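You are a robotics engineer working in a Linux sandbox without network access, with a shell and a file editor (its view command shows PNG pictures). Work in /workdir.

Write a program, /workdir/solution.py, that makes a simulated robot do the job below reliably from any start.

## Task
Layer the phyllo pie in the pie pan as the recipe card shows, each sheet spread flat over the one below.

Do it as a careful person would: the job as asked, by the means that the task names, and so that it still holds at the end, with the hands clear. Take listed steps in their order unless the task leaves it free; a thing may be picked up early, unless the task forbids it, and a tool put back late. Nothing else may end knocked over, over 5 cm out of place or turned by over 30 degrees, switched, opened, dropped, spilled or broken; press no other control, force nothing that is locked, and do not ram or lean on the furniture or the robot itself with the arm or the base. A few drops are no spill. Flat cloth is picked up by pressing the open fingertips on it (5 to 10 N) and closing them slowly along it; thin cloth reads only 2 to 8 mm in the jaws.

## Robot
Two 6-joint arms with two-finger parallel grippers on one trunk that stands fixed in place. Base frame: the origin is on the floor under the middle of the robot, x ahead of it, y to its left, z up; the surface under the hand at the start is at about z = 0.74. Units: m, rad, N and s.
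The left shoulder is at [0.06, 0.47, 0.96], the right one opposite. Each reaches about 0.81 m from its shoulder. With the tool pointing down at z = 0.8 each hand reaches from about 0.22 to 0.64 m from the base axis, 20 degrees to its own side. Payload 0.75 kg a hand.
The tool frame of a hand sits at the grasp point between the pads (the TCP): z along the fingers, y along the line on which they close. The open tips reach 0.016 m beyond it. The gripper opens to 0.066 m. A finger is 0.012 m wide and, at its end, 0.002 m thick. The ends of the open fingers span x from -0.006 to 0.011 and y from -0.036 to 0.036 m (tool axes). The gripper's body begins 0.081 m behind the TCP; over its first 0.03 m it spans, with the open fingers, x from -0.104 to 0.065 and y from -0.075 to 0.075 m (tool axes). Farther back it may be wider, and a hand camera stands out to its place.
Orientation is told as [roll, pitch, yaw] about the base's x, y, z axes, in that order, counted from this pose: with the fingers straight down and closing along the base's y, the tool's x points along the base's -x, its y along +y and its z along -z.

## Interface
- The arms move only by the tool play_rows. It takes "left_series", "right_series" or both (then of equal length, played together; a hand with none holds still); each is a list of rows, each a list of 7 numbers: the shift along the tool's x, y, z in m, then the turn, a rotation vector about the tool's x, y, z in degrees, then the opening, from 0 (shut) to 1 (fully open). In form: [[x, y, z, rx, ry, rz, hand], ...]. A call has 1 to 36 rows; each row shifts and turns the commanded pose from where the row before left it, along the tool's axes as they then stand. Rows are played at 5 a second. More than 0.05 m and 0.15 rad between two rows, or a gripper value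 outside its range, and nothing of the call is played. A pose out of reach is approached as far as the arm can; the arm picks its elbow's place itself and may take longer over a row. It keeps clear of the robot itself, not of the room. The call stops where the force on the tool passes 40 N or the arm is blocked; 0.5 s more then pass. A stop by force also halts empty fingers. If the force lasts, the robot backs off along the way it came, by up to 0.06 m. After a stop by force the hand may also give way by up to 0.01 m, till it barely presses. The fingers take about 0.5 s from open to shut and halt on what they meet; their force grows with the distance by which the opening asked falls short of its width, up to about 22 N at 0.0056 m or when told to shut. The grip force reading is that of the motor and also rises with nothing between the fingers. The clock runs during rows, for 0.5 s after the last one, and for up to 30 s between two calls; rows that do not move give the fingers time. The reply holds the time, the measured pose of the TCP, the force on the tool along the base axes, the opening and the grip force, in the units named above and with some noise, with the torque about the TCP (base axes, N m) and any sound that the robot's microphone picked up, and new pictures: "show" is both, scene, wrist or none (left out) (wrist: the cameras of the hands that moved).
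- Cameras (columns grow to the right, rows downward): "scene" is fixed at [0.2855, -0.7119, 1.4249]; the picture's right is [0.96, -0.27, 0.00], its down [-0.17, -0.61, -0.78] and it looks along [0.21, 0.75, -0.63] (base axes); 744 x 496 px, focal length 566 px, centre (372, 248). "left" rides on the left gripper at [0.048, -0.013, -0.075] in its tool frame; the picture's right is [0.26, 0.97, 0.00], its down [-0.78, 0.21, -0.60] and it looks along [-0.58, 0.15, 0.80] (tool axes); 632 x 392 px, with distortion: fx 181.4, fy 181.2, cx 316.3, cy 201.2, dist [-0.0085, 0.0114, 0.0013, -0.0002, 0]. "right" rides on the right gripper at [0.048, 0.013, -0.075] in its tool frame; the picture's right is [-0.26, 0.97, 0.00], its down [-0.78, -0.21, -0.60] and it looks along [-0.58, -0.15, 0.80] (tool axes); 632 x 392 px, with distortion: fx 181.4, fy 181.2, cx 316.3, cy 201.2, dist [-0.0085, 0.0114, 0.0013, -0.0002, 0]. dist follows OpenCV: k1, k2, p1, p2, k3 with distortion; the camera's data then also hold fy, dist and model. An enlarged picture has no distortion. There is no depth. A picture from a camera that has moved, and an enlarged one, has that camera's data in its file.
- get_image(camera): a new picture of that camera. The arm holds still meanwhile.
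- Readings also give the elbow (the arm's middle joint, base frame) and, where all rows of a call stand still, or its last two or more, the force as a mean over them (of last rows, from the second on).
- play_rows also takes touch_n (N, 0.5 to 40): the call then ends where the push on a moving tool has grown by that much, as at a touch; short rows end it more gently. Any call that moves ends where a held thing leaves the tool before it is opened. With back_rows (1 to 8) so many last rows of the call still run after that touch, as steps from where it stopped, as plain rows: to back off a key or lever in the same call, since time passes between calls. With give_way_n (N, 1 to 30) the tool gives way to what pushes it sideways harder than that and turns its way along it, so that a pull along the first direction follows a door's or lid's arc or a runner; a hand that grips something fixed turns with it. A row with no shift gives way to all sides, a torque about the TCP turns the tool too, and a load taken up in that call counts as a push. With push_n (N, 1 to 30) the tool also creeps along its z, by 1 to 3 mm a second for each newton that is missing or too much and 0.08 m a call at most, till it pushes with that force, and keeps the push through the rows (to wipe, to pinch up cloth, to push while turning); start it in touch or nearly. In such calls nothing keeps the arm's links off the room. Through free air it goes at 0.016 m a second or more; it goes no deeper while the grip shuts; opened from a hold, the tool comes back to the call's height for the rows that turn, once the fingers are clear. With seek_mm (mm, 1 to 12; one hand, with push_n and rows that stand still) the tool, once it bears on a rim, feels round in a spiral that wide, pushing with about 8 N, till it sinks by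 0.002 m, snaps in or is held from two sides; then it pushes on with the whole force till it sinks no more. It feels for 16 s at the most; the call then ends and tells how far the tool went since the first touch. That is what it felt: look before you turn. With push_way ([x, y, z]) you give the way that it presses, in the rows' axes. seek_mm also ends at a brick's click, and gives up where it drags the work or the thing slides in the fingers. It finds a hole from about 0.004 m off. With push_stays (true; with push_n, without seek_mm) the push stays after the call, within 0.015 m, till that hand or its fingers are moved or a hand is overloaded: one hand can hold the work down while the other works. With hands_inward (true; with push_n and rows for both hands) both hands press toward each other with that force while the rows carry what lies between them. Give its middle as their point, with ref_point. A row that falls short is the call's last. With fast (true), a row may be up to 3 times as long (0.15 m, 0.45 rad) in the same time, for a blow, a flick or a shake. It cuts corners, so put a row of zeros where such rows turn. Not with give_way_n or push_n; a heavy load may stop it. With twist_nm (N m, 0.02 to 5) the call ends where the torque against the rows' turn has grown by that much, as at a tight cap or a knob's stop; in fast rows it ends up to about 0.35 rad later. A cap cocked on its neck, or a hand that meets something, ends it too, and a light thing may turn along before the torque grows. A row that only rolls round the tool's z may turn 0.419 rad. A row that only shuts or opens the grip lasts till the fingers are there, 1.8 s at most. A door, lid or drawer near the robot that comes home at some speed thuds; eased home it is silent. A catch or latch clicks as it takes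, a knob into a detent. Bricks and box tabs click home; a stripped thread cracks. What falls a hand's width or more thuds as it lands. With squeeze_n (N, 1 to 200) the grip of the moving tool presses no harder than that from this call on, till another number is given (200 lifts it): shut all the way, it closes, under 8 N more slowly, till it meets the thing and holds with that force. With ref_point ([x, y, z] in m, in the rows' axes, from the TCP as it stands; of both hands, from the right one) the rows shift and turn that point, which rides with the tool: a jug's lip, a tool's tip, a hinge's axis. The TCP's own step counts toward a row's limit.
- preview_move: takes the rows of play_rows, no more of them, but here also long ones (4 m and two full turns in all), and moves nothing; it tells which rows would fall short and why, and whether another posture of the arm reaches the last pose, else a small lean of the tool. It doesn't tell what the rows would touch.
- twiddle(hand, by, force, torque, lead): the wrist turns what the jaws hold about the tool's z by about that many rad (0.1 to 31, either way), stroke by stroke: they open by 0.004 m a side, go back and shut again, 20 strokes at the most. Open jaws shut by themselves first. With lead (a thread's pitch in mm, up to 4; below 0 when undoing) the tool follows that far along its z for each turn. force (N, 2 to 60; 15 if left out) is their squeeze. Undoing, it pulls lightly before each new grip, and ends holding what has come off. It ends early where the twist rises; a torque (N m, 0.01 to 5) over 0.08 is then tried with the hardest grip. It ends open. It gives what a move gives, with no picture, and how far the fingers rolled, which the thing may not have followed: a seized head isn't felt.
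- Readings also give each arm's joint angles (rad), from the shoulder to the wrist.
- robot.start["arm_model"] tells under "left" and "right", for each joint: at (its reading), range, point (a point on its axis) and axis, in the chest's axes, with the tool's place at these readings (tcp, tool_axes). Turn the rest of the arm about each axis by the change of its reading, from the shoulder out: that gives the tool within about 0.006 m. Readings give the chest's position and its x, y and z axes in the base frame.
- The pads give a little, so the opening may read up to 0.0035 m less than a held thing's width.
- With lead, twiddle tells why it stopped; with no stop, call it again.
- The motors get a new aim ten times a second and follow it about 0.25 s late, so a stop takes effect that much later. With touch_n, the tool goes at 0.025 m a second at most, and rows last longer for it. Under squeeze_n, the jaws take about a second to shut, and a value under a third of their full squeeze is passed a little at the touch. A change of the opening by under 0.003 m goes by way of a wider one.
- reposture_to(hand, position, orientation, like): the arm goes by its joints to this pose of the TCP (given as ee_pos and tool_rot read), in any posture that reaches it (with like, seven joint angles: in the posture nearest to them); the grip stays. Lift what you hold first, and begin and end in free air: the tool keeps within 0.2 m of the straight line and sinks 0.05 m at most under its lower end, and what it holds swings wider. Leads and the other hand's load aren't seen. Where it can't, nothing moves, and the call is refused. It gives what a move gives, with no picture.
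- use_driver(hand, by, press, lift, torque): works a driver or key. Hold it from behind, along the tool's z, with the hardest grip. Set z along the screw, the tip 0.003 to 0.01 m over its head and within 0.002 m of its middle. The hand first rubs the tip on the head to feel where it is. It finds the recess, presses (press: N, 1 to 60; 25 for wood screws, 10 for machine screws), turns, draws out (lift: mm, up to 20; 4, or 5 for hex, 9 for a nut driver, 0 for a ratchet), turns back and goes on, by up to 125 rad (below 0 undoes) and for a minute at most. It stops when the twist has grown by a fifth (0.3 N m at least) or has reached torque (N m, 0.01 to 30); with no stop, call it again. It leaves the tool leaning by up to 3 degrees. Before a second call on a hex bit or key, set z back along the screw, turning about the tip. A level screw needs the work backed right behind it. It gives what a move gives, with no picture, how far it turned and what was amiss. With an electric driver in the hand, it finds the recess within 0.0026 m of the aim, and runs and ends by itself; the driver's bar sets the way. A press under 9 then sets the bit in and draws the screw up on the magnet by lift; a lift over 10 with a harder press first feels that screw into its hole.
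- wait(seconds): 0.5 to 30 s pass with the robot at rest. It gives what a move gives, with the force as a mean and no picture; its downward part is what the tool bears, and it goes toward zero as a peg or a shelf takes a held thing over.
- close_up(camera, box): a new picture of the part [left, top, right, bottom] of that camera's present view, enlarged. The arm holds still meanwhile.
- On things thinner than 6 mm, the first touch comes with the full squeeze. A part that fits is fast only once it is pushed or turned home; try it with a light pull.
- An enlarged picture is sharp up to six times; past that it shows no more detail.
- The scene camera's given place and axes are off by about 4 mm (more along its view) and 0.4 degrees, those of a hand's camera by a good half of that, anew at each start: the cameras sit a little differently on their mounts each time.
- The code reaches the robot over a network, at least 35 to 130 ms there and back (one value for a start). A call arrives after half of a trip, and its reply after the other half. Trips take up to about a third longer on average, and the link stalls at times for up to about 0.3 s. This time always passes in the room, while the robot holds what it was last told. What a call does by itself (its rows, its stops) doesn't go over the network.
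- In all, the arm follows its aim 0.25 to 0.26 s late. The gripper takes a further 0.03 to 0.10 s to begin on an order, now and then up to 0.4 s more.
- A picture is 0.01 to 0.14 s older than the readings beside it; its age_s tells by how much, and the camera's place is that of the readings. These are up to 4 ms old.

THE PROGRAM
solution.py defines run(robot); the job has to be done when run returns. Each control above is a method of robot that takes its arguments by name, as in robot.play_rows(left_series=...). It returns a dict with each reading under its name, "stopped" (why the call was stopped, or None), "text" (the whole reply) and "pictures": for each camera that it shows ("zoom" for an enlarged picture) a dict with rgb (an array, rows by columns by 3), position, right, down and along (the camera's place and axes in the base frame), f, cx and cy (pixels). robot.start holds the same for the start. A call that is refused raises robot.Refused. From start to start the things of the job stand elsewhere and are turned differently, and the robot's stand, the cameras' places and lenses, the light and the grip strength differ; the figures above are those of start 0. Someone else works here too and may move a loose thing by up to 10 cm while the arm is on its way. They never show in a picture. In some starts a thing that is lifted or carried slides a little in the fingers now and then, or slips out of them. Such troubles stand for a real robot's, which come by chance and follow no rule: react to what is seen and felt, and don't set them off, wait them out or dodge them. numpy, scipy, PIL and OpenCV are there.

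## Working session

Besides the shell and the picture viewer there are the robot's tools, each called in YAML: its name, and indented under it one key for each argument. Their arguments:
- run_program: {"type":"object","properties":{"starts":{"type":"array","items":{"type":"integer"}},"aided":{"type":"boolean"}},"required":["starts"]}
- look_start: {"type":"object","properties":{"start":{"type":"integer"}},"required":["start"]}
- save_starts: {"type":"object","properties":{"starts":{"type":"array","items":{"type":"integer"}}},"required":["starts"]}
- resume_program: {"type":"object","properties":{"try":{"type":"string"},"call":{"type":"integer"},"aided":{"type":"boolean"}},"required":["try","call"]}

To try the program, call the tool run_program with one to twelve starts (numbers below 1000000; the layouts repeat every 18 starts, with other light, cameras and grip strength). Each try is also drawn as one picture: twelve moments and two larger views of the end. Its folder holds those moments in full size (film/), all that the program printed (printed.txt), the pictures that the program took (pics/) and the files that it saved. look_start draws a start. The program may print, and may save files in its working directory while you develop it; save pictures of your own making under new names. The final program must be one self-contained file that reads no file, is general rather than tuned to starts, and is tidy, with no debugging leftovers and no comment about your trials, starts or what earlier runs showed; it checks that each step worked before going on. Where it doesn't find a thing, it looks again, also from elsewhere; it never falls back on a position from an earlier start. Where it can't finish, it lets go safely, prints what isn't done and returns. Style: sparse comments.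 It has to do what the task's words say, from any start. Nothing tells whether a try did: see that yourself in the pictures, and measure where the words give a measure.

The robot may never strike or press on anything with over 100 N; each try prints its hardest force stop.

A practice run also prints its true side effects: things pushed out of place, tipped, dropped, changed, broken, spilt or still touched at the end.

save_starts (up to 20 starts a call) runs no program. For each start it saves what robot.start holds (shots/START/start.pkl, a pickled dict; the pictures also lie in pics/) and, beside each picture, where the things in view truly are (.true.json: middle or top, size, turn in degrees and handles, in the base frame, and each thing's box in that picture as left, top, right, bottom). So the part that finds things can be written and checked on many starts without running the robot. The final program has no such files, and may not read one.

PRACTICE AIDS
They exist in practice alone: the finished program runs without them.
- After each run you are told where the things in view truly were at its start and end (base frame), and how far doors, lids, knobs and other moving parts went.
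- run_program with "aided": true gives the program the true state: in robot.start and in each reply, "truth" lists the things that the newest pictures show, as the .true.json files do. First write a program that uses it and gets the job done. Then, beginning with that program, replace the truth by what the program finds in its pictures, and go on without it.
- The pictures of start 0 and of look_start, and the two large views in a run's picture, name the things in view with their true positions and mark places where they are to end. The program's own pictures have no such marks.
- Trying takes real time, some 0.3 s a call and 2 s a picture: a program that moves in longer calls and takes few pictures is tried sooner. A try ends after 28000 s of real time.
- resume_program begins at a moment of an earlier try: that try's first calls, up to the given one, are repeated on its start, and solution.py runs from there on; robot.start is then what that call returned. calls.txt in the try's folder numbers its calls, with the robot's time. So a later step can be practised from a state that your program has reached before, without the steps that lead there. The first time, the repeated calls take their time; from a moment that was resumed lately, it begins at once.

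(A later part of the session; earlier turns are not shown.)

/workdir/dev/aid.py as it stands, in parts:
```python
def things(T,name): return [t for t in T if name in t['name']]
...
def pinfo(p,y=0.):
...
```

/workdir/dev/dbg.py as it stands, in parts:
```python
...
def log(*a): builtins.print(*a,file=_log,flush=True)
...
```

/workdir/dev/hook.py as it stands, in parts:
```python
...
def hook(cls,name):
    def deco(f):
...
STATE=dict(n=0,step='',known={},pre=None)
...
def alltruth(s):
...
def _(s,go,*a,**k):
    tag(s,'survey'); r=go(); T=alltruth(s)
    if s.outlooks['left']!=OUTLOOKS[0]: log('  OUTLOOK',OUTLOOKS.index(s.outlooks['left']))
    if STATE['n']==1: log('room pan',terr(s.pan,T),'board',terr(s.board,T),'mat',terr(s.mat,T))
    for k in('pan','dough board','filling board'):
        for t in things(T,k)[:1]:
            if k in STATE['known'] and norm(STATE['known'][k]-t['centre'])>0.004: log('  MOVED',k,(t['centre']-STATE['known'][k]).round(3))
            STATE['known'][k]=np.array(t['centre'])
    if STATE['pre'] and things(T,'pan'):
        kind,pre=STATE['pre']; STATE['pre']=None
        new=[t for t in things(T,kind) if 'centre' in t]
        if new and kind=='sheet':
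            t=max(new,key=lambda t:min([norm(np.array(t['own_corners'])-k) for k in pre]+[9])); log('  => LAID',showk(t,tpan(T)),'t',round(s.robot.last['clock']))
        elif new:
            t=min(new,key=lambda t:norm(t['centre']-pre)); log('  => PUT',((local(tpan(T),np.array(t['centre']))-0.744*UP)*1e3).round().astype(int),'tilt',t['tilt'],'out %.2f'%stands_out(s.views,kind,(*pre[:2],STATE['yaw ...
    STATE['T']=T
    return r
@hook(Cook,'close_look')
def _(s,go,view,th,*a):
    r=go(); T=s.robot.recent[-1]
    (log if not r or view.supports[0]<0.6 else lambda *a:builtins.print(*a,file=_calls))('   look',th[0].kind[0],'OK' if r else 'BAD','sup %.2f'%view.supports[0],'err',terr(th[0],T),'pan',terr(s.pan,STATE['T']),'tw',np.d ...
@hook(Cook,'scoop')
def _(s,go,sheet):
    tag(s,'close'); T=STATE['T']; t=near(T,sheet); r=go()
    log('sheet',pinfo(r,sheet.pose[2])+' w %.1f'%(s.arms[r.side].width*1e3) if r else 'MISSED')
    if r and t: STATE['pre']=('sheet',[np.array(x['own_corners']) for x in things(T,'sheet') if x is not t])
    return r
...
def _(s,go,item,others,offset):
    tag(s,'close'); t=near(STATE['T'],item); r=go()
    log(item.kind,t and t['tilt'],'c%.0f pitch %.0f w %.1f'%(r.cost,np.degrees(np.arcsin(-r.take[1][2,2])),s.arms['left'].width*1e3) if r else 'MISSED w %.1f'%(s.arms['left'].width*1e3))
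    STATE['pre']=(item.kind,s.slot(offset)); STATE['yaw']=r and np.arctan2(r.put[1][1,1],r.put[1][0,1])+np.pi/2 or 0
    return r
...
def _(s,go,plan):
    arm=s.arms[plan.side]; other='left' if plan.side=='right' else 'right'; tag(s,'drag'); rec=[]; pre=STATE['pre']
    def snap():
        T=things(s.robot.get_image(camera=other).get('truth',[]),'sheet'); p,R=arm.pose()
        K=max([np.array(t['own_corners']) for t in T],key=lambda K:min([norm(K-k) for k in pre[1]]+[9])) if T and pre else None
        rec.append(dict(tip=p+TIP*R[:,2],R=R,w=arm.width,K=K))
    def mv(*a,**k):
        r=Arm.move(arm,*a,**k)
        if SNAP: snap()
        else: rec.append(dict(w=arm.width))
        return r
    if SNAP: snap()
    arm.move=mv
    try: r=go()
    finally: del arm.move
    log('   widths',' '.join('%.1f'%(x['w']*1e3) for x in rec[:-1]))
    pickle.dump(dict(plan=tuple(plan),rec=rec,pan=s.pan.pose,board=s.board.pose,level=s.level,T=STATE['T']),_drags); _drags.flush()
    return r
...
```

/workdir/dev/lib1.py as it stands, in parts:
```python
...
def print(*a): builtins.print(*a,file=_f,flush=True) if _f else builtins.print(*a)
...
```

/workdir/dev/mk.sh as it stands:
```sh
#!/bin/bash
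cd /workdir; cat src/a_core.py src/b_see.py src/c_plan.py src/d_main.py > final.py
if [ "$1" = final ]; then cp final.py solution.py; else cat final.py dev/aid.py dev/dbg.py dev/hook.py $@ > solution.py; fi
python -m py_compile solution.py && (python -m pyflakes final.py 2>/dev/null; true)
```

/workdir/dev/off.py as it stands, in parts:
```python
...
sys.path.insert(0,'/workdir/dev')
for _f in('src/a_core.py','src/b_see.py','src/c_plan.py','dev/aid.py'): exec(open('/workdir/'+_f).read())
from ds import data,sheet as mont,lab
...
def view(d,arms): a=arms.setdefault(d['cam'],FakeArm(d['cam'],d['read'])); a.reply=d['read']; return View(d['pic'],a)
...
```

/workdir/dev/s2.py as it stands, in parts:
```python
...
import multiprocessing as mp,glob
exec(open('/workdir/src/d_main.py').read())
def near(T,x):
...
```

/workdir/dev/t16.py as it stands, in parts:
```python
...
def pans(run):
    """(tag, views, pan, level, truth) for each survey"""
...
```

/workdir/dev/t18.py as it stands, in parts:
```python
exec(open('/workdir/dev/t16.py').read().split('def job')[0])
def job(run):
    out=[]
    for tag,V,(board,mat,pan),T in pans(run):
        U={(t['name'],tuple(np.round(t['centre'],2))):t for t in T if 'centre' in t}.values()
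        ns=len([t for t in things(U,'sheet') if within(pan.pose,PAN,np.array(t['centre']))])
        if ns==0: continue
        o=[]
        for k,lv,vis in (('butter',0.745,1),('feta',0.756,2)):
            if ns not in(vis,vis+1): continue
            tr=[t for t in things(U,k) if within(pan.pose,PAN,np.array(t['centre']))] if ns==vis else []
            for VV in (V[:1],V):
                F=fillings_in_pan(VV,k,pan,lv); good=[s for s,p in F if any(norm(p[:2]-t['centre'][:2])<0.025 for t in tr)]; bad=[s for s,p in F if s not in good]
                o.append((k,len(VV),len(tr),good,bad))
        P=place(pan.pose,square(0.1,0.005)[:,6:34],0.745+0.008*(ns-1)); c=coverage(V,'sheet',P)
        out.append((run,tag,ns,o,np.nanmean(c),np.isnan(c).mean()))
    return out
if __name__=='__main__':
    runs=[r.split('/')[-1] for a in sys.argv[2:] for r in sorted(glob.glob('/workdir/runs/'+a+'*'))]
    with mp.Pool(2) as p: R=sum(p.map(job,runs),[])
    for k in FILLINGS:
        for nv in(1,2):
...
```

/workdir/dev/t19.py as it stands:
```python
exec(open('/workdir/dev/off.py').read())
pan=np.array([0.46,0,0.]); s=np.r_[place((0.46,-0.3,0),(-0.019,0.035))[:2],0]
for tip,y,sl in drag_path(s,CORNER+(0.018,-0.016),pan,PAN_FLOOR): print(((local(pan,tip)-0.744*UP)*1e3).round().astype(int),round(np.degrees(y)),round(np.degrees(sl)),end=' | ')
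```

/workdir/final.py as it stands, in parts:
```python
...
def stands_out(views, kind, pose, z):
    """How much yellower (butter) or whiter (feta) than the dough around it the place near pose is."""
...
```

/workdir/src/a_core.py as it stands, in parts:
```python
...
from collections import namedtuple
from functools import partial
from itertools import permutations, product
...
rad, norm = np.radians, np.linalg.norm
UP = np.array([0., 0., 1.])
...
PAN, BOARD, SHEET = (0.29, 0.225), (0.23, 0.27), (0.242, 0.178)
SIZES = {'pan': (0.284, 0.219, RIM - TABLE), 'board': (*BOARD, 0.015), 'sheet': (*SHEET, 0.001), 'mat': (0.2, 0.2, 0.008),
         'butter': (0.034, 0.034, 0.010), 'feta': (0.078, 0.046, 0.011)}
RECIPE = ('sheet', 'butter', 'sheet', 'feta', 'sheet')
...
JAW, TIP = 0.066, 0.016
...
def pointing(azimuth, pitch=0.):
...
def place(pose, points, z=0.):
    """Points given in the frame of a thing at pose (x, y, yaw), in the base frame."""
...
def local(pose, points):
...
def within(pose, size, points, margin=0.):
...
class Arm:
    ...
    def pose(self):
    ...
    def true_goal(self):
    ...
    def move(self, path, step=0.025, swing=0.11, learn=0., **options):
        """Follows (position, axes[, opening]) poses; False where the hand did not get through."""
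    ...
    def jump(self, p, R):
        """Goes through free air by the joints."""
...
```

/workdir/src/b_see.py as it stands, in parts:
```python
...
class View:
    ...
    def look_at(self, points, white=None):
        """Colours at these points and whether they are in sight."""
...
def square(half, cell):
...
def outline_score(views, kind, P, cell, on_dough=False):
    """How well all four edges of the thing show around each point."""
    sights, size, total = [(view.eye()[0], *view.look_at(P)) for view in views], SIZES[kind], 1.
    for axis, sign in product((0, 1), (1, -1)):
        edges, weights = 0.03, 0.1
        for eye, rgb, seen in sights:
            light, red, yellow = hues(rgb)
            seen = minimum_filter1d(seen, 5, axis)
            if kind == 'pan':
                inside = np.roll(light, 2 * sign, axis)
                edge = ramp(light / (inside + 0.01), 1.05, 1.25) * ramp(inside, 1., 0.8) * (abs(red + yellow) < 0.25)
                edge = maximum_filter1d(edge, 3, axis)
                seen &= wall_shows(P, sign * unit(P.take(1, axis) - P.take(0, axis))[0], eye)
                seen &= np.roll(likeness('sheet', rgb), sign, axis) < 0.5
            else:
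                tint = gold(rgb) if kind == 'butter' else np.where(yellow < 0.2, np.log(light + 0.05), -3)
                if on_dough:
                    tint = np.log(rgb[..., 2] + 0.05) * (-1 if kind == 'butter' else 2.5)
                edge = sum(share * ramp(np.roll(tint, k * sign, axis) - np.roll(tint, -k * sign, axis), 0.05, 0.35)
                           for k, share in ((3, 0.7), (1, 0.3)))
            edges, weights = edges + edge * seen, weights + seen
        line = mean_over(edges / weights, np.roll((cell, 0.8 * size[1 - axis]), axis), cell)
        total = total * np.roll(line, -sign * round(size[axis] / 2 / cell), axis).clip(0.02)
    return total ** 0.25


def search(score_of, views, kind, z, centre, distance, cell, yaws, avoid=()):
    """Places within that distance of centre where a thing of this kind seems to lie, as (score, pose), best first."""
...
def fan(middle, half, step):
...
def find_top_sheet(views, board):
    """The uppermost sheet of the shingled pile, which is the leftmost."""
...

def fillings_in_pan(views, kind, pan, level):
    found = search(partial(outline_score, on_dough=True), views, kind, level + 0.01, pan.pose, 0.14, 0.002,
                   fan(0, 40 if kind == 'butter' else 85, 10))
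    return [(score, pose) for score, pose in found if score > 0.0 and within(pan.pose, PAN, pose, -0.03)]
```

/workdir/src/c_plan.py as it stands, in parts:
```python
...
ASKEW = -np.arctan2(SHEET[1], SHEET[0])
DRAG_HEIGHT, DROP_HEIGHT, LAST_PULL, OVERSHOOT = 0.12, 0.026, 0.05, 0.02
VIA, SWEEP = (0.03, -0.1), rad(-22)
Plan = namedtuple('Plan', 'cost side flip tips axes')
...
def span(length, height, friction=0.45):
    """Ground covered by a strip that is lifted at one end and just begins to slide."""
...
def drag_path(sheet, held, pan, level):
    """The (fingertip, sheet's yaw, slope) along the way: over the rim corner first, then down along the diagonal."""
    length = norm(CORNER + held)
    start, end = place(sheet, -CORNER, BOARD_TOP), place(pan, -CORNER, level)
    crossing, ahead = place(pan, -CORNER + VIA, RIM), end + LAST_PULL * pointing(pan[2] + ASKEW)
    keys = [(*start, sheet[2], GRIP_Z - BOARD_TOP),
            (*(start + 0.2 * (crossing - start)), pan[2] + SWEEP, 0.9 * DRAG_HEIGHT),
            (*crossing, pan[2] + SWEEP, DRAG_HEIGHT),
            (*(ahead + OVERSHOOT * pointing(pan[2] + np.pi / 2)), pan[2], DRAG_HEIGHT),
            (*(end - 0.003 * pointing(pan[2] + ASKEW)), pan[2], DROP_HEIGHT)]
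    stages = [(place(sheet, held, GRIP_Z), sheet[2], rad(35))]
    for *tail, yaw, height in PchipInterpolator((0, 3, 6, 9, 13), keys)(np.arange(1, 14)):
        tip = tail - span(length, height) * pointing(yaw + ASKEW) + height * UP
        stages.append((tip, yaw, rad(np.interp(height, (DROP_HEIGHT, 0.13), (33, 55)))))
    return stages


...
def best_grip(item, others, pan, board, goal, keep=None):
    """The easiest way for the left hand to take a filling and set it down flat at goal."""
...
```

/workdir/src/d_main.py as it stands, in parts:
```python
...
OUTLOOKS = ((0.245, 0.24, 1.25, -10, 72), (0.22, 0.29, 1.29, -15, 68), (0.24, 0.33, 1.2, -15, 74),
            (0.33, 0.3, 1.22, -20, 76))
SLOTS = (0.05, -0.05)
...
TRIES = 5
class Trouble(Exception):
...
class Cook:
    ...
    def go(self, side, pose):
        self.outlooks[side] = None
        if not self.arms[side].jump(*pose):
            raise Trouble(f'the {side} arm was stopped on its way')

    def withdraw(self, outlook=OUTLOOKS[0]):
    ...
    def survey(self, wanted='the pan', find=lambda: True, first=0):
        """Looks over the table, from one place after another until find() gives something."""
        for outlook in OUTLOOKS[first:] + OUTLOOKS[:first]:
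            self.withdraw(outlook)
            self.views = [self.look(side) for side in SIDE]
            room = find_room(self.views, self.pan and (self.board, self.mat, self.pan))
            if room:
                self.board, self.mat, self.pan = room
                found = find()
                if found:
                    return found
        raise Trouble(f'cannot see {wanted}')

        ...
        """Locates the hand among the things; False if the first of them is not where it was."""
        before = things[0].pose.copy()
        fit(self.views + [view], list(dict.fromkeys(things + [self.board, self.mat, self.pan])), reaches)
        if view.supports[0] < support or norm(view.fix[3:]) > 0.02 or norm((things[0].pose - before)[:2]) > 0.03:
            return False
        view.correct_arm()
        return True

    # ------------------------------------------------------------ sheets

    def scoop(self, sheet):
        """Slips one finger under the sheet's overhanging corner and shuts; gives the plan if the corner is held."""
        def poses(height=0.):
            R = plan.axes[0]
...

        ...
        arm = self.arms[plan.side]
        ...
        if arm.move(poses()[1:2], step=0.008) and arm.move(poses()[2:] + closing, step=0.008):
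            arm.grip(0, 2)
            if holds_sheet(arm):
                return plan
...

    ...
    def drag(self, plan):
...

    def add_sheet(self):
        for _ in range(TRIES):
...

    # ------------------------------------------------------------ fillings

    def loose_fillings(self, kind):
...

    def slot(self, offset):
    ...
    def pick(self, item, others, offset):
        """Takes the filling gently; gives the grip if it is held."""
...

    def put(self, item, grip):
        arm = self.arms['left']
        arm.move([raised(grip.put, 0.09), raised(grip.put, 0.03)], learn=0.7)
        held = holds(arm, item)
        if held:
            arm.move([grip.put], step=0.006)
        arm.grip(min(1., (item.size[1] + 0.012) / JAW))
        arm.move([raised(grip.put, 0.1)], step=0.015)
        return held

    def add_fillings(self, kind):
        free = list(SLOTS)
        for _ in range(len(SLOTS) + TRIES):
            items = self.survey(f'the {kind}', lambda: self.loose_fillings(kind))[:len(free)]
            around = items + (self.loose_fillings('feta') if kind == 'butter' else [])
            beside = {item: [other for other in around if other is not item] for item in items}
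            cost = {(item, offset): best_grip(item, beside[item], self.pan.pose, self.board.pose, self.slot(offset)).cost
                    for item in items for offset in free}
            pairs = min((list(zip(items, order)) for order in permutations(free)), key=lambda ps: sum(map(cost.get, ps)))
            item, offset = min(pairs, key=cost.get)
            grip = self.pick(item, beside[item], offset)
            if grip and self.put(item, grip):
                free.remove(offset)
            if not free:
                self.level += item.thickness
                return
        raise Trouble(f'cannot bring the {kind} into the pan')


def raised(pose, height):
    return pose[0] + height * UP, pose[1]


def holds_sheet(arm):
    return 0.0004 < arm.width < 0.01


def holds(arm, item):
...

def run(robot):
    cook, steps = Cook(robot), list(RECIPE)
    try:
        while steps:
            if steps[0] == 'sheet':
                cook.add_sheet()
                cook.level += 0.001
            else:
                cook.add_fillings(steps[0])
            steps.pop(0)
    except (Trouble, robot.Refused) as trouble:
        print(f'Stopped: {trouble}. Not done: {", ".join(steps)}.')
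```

```bash
cd /workdir && python - <<'EOF'
p='src/b_see.py'; s=open(p).read()
s=s.replace("(-1 if kind == 'butter' else 2.5)","(-1.5 if kind == 'butter' else 2.5)")
i=s.index('def fillings_in_pan(')
s=s[:i]+'''def fillings_in_pan(views, kind, pan, level):
    """Places in the pan's frame of the fillings of this kind that lie open on the dough."""
    found = search(partial(outline_score, on_dough=True), views, kind, level + 0.01, pan.pose, 0.14, 0.002,
                   fan(0, 40 if kind == 'butter' else 85, 10))
    return [local(pan.pose, pose)[:2] for score, pose in found if score > 0.68 and within(pan.pose, PAN, pose, -0.03)]


def filled(views, pan, level):
    """The share of a sheet's place in the pan that is bright with dough."""
    sights = [view.look_at(place(pan.pose, square(0.1, 0.005)[:, 6:34], level)) for view in views]
    seen = np.any([seen for _, seen in sights], 0)
    return np.any([seen & (rgb[..., 1] > 1.1) for rgb, seen in sights], 0).sum() / max(seen.sum(), 1)
'''
open(p,'w').write(s)

p='src/c_plan.py'; s=open(p).read()
s=s.replace("VIA, SWEEP = (0.03, -0.1), rad(-22)","VIA, SWEEP, BOW = (0.03, -0.1), rad(-22), 0.01")
s=s.replace('''    """The (fingertip, sheet's yaw, slope) along the way: over the rim corner first, then down along the diagonal."""
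''','''    """The (fingertip, sheet's yaw, slope) along the way: over the rim corner first, then down along the diagonal.

    The way down bows to the left, so that the hanging near corner does not jam on the pan's right wall."""
''')
s=s.replace('''    for *tail, yaw, height in PchipInterpolator((0, 3, 6, 9, 13), keys)(np.arange(1, 14)):
        tip = tail - span(length, height) * pointing(yaw + ASKEW) + height * UP
''','''    for k in range(1, 14):
        *tail, yaw, height = PchipInterpolator((0, 3, 6, 9, 13), keys)(k)
        aside = np.interp(k, (8, 10, 12, 13), (0, BOW, BOW, -0.002)) * pointing(pan[2] + np.pi / 2)
        tip = tail - span(length, height) * pointing(yaw + ASKEW) + height * UP + aside
''')
open(p,'w').write(s)

p='src/d_main.py'; s=open(p).read()
s=s.replace('''        self.outlooks[side] = None
        if not self.arms[side].jump(*pose):
            raise Trouble(f'the {side} arm was stopped on its way')
''','''        arm, self.outlooks[side] = self.arms[side], None
        for _ in range(2):
            with suppress(self.robot.Refused):
                if arm.jump(*pose):
                    return
            arm.move([raised(arm.pose(), 0.08)])
        raise Trouble(f'the {side} arm was stopped on its way')
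''')
s=s.replace('''        for outlook in OUTLOOKS[first:] + OUTLOOKS[:first]:
            self.withdraw(outlook)
''','''        for i in range(len(OUTLOOKS)):
            self.withdraw(OUTLOOKS[(first + i) % len(OUTLOOKS)])
''')
s=s.replace("            arm.grip(0, 2)\n            if holds_sheet","            arm.grip(0, 2, squeeze_n=6)\n            if holds_sheet")
old=s[s.index("    def add_sheet(self):"):s.index("    # ------------------------------------------------------------ fillings")]
s=s.replace(old,'''    def lies_spread(self, below, taken):
        """Whether dough fills the pan and hides the filling below, and the sheet taken is gone from the board."""
        rest = find_top_sheet(self.views, self.board)
        return (filled(self.views, self.pan, self.level) > 0.8
                and (rest is None or local(self.board.pose, rest.pose - taken.pose + self.board.pose)[1] < -0.015)
                and not (below and fillings_in_pan(self.views, below, self.pan, self.level - SIZES[below][2])))

    def add_sheet(self, below):
        for attempt in range(TRIES):
            sheet = self.survey('a sheet on the board', lambda: find_top_sheet(self.views, self.board), attempt)
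            plan = self.scoop(sheet)
            if plan:
                self.drag(plan)
                self.survey('the sheet lie spread in the pan', lambda: self.lies_spread(below, sheet))
                self.level += SIZES['sheet'][2]
                return
        raise Trouble('cannot get hold of the sheet')

''')
old=s[s.index("    def put(self, item, grip):"):s.index("def raised(")]
s=s.replace(old,'''    def put(self, item, grip):
        arm = self.arms['left']
        arm.move([raised(grip.put, 0.09), raised(grip.put, 0.03)], learn=0.7)
        if holds(arm, item):
            arm.move([grip.put], step=0.006)
        arm.grip(min(1., (item.size[1] + 0.012) / JAW))
        arm.move([raised(arm.true_goal(), 0.1)], step=0.015)

    def take_stock(self, kind):
        """The free slots in the pan and the fillings to go there; None if some are missing."""
        free = list(SLOTS)
        for x, _ in fillings_in_pan(self.views, kind, self.pan, self.level)[:len(SLOTS)]:
            free.remove(min(free, key=lambda offset: abs(offset - x)))
        items = self.loose_fillings(kind)
        return (free, items) if len(items) == len(free) else None

    def add_fillings(self, kind):
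        misses, left = -1, len(SLOTS)
        while misses < TRIES:
            free, items = self.survey(f'all the {kind}', lambda: self.take_stock(kind), max(misses, 0))
            if not free:
                self.level += SIZES[kind][2]
                return
            misses, left = misses + (len(free) == left), len(free)
            around = items + (self.loose_fillings('feta') if kind == 'butter' else [])
            beside = {item: [other for other in around if other is not item] for item in items}
            cost = {(item, offset): best_grip(item, beside[item], self.pan.pose, self.board.pose, self.slot(offset)).cost
                    for item in items for offset in free}
            pairs = min((list(zip(items, order)) for order in permutations(free)), key=lambda ps: sum(map(cost.get, ps)))
            item, offset = min(pairs, key=cost.get)
            grip = self.pick(item, beside[item], offset)
            if grip:
                self.put(item, grip)
        raise Trouble(f'cannot bring the {kind} into the pan')


''')
old=s[s.index("def run(robot):"):]
s=s.replace(old,'''def run(robot):
    cook, below = Cook(robot), None
    for done, layer in enumerate(RECIPE):
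        try:
            if layer == 'sheet':
                cook.add_sheet(below)
            else:
                cook.add_fillings(layer)
        except (Trouble, robot.Refused) as trouble:
            print(f'Stopped: {trouble}. Not done: {", ".join(RECIPE[done:])}.')
            cook.give_up()
            return
        below = layer
    print('The pie is layered.')
''')
s=s.replace('''    # ------------------------------------------------------------ sheets
''','''    def give_up(self):
        """Opens the hands where they are and takes them away."""
        with suppress(Trouble, self.robot.Refused):
            for side, arm in self.arms.items():
                if self.outlooks[side] is None:
                    arm.grip(1)
            self.withdraw()

    # ------------------------------------------------------------ sheets
''')
open(p,'w').write(s)
p='src/a_core.py'; s=open(p).read()
s=s.replace("from functools import","from contextlib import suppress\nfrom functools import")
open(p,'w').write(s)
EOF
python dev/t19.py
```

```text
[-122 -192   38] 0 35 | [ -71 -162   82] -11 39 | [ -27 -146  116] -19 47 | [  -3 -134  133] -22 50 | [  11 -105  138] -22 52 | [ 29 -56 141] -22 53 | [ 41 -11 140] -22 53 | [ 29  15 134] -16 53 | [  5  23 125] -6 53 | [ -7  30 120] 0 53 | [-16  44 112] 0 51 | [-38  57  91] 0 47 | [-68  72  61] 0 41 | [-99  71  26] 0 33 | 
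```

```bash
cd /workdir && python - <<'EOF'
p='src/d_main.py'; s=open(p).read()
s=s.replace('''        return (filled(self.views, self.pan, self.level) > 0.8
                and (rest is None or local(self.board.pose, rest.pose - taken.pose + self.board.pose)[1] < -0.015)
''','''        return (filled(self.views, self.pan, self.level) > 0.8 and (not rest or rest.pose[1] < taken.pose[1] - 0.015)
''')
open(p,'w').write(s)
p='dev/hook.py'; s=open(p).read()
s=s.replace(""",'tilt',t['tilt'],'out %.2f'%stands_out(s.views,kind,(*pre[:2],STATE['yaw']),pre[2]+0.01))""",""",'tilt',t['tilt'])""")
s=s.replace("""    tag(s,'survey'); r=go(); T=alltruth(s)
""","""    tag(s,'survey'); fail=None
    try: r=go()
    except Trouble as e: fail=e
    T=alltruth(s)
""")
s=s.replace("""    STATE['T']=T
    return r
""","""    STATE['T']=T
    if fail: raise fail
    return r
""")
s=s.replace("""'t',round(s.robot.last['clock']))
        elif new""","""'f%.2f'%filled(s.views,s.pan,s.level))
        elif new""")
s=s.replace("""    log(item.kind,t and t['tilt'],'c%.0f pitch %.0f w %.1f'%(r.cost,np.degrees(np.arcsin(-r.take[1][2,2])),s.arms['left'].width*1e3) if r else 'MISSED w %.1f'%(s.arms['left'].width*1e3))
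    STATE['pre']=(item.kind,s.slot(offset));""","""    STATE['msg']='%s t%s '%(item.kind,t and t['tilt'])+('c%.0f pitch %.0f w %.1f'%(r.cost,np.degrees(np.arcsin(-r.take[1][2,2])),s.arms['left'].width*1e3) if r else 'MISSED w %.1f'%(s.arms['left'].width*1e3))
    if not r: log(STATE['msg'])
    STATE['pre']=r and (item.kind,s.slot(offset));""")
s=s.replace("log('  => PUT',","log(STATE['msg'],'=> PUT',")
s=s.replace("""    log('sheet',pinfo(r,sheet.pose[2])+' w %.1f'%(s.arms[r.side].width*1e3) if r else 'MISSED')
""","""    STATE['msg']='sheet '+(pinfo(r,sheet.pose[2]) if r else 'MISSED')
    if not r: log(STATE['msg'])
""")
s=s.replace("""    log('   widths',' '.join('%.1f'%(x['w']*1e3) for x in rec[:-1]))""","""    W=[x['w']*1e3 for x in rec if x['w']<0.01]; STATE['msg']+=' w%.1f-%.1f'%(W[0],W[-1])""")
s=s.replace("log('  => LAID',","log(STATE['msg'],'=>',")
s=s.replace("if not r or view.supports[0]<0.6 else","if not r or view.supports[0]<(0.4 if th[0].kind=='pan' else 0.6) else")
open(p,'w').write(s)
p='dev/t18.py'; s=open(p).read()
s=s[:s.index('def job')]+'''def job(run):
    out=[]; c=Cook.__new__(Cook); last=None
    for tag,V,(board,mat,pan),T in pans(run):
        U={(t['name'],tuple(np.round(t['centre'],2))):t for t in T if 'centre' in t}.values()
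        ns=len([t for t in things(U,'sheet') if within(pan.pose,PAN,np.array(t['centre']))])
        if ns==0: continue
        c.views,c.board,c.mat,c.pan=V,board,mat,pan; o=[]
        for k,lv,vis in (('butter',0.745,1),('feta',0.756,2)):
            if ns not in(vis,vis+1): continue
            tr=[t for t in things(U,k) if within(pan.pose,PAN,np.array(t['centre']))] if ns==vis else []
            F=fillings_in_pan(V,k,pan,lv); L=c.loose_fillings(k) if ns==vis else []
            if len(F)!=len(tr) or ns==vis and len(F)+len(L)!=2: o.append('%s in %d/%d loose %d'%(k,len(F),len(tr),len(L)))
        f=filled(V,pan,0.744+0.011*(ns-1))
        if o or f<0.9: out.append('%s %s ns%d f%.2f %s'%(run[-2:],tag,ns,f,o))
    return out
if __name__=='__main__':
    runs=[r.split('/')[-1] for a in sys.argv[2:] for r in sorted(glob.glob('/workdir/runs/'+a+'*'))]
    with mp.Pool(2) as p: print('\\n'.join(sum(p.map(job,runs),[])))
'''
open(p,'w').write(s)
EOF
dev/mk.sh; time python dev/t18.py x 025 024
```

```text
  File "/workdir/dev/t18.py", line 1
    exec(open('/workdir/dev/t16.py').read().split('def job(run):
                                                  ^
SyntaxError: unterminated string literal (detected at line 1)

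real	0m0.022s
user	0m0.022s
sys	0m0.000s
```

```bash
cd /workdir && sed -i "1s/.*/exec(open('\/workdir\/dev\/t16.py').read().split('def job')[0])\ndef job(run):/" dev/t18.py && time python dev/t18.py x 025 024
```

```text
36 12survey ns1 f1.00 ['butter in 0/1 loose 1']
39 27survey ns2 f1.00 ['feta in 0/0 loose 1']
39 31survey ns2 f1.00 ['feta in 1/1 loose 0']
39 31survey ns2 f0.97 ['feta in 0/1 loose 1']
44 12survey ns1 f1.00 ['butter in 0/1 loose 0']
39 20survey ns1 f1.00 ['butter in 0/1 loose 1']
39 24survey ns1 f1.00 ['butter in 1/1 loose 0']
39 24survey ns1 f1.00 ['butter in 0/1 loose 1']
39 24survey ns1 f1.00 ['butter in 1/1 loose 0']
39 28survey ns1 f1.00 ['butter in 0/1 loose 1']
43 12survey ns1 f1.00 ['butter in 0/1 loose 1']
43 22survey ns2 f1.00 ['feta in 0/0 loose 1']
43 22survey ns2 f1.00 ['feta in 0/0 loose 1']
44 12survey ns1 f1.00 ['butter in 0/1 loose 0']
45 20survey ns1 f1.00 ['butter in 0/2 loose 0']
45 26survey ns2 f1.00 ['feta in 0/0 loose 1']
45 27survey ns2 f1.00 ['feta in 0/0 loose 0']
45 31survey ns2 f0.99 ['feta in 0/1 loose 1']
45 31survey ns2 f0.99 ['feta in 0/1 loose 0']
45 35survey ns2 f1.00 ['feta in 0/2 loose 0']
45 35survey ns2 f0.99 ['feta in 0/2 loose 0']
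45 38survey ns2 f1.00 ['feta in 0/2 loose 0']
45 38survey ns2 f1.00 ['feta in 0/2 loose 0']
45 41survey ns2 f0.99 ['feta in 1/2 loose 0']
45 41survey ns2 f0.99 ['feta in 0/2 loose 0']
45 41survey ns2 f0.99 ['feta in 0/2 loose 0']
45 44survey ns2 f0.99 ['feta in 1/2 loose 0']
45 44survey ns2 f1.00 ['feta in 0/2 loose 0']
45 44survey ns2 f1.00 ['feta in 0/2 loose 0']
45 47survey ns2 f0.99 ['feta in 1/2 loose 0']
45 47survey ns2 f1.00 ['feta in 0/2 loose 0']
45 47survey ns2 f0.99 ['feta in 0/2 loose 0']
47 07survey ns1 f0.97 ['butter in 0/0 loose 1']
47 12survey ns1 f0.99 ['butter in 0/1 loose 1']
47 16survey ns1 f0.96 ['butter in 0/2 loose 0']
47 19survey ns1 f0.98 ['butter in 0/2 loose 0']
47 22survey ns1 f0.95 ['butter in 0/2 loose 0']
47 25survey ns1 f0.93 ['butter in 0/2 loose 0']
47 28survey ns1 f0.96 ['butter in 0/2 loose 0']
49 08survey ns1 f1.00 ['butter in 0/0 loose 1']
58 43survey ns2 f1.00 ['feta in 0/2 loose 0']
real	5m55.173s
user	11m2.963s
sys	0m0.789s
```

```bash
cd /workdir && python - <<'EOF'
p='src/d_main.py'; s=open(p).read()
old=s[s.index("    def put(self, item, grip):"):s.index("def raised(")]
s=s.replace(old,'''    def put(self, item, grip):
        arm = self.arms['left']
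        arm.move([raised(grip.put, 0.09), raised(grip.put, 0.03)], learn=0.7)
        held = holds(arm, item)
        if held:
            arm.move([grip.put], step=0.006)
        arm.grip(min(1., (item.size[1] + 0.012) / JAW))
        arm.move([raised(arm.true_goal(), 0.1)], step=0.015)
        return held

    def take_stock(self, kind, begun):
        """The free slots in the pan and the fillings to go there; None if the count does not add up."""
        free = list(SLOTS)
        for x, _ in fillings_in_pan(self.views, kind, self.pan, self.level)[:len(SLOTS)]:
            free.remove(min(free, key=lambda offset: abs(offset - x)))
        items = self.loose_fillings(kind)
        if len(items) == len(free) or (items and free and not begun):
            return free, items[:len(free)]

    def add_fillings(self, kind):
        brought = 0
        for tries in range(len(SLOTS) + TRIES):
            free, items = self.survey(f'all the {kind}', lambda: self.take_stock(kind, brought), tries - brought)
            if not free:
                self.level += SIZES[kind][2]
                return
            around = items + (self.loose_fillings('feta') if kind == 'butter' else [])
            beside = {item: [other for other in around if other is not item] for item in items}
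            cost = {(item, offset): best_grip(item, beside[item], self.pan.pose, self.board.pose, self.slot(offset)).cost
                    for item in items for offset in free}
            pairs = min((list(zip(items, order)) for order in permutations(free)), key=lambda ps: sum(map(cost.get, ps)))
            item, offset = min(pairs, key=cost.get)
            grip = self.pick(item, beside[item], offset)
            if grip and self.put(item, grip):
                brought += 1
        raise Trouble(f'cannot bring the {kind} into the pan')


''')
open(p,'w').write(s)
EOF
dev/mk.sh
```

```text
(no output)
```

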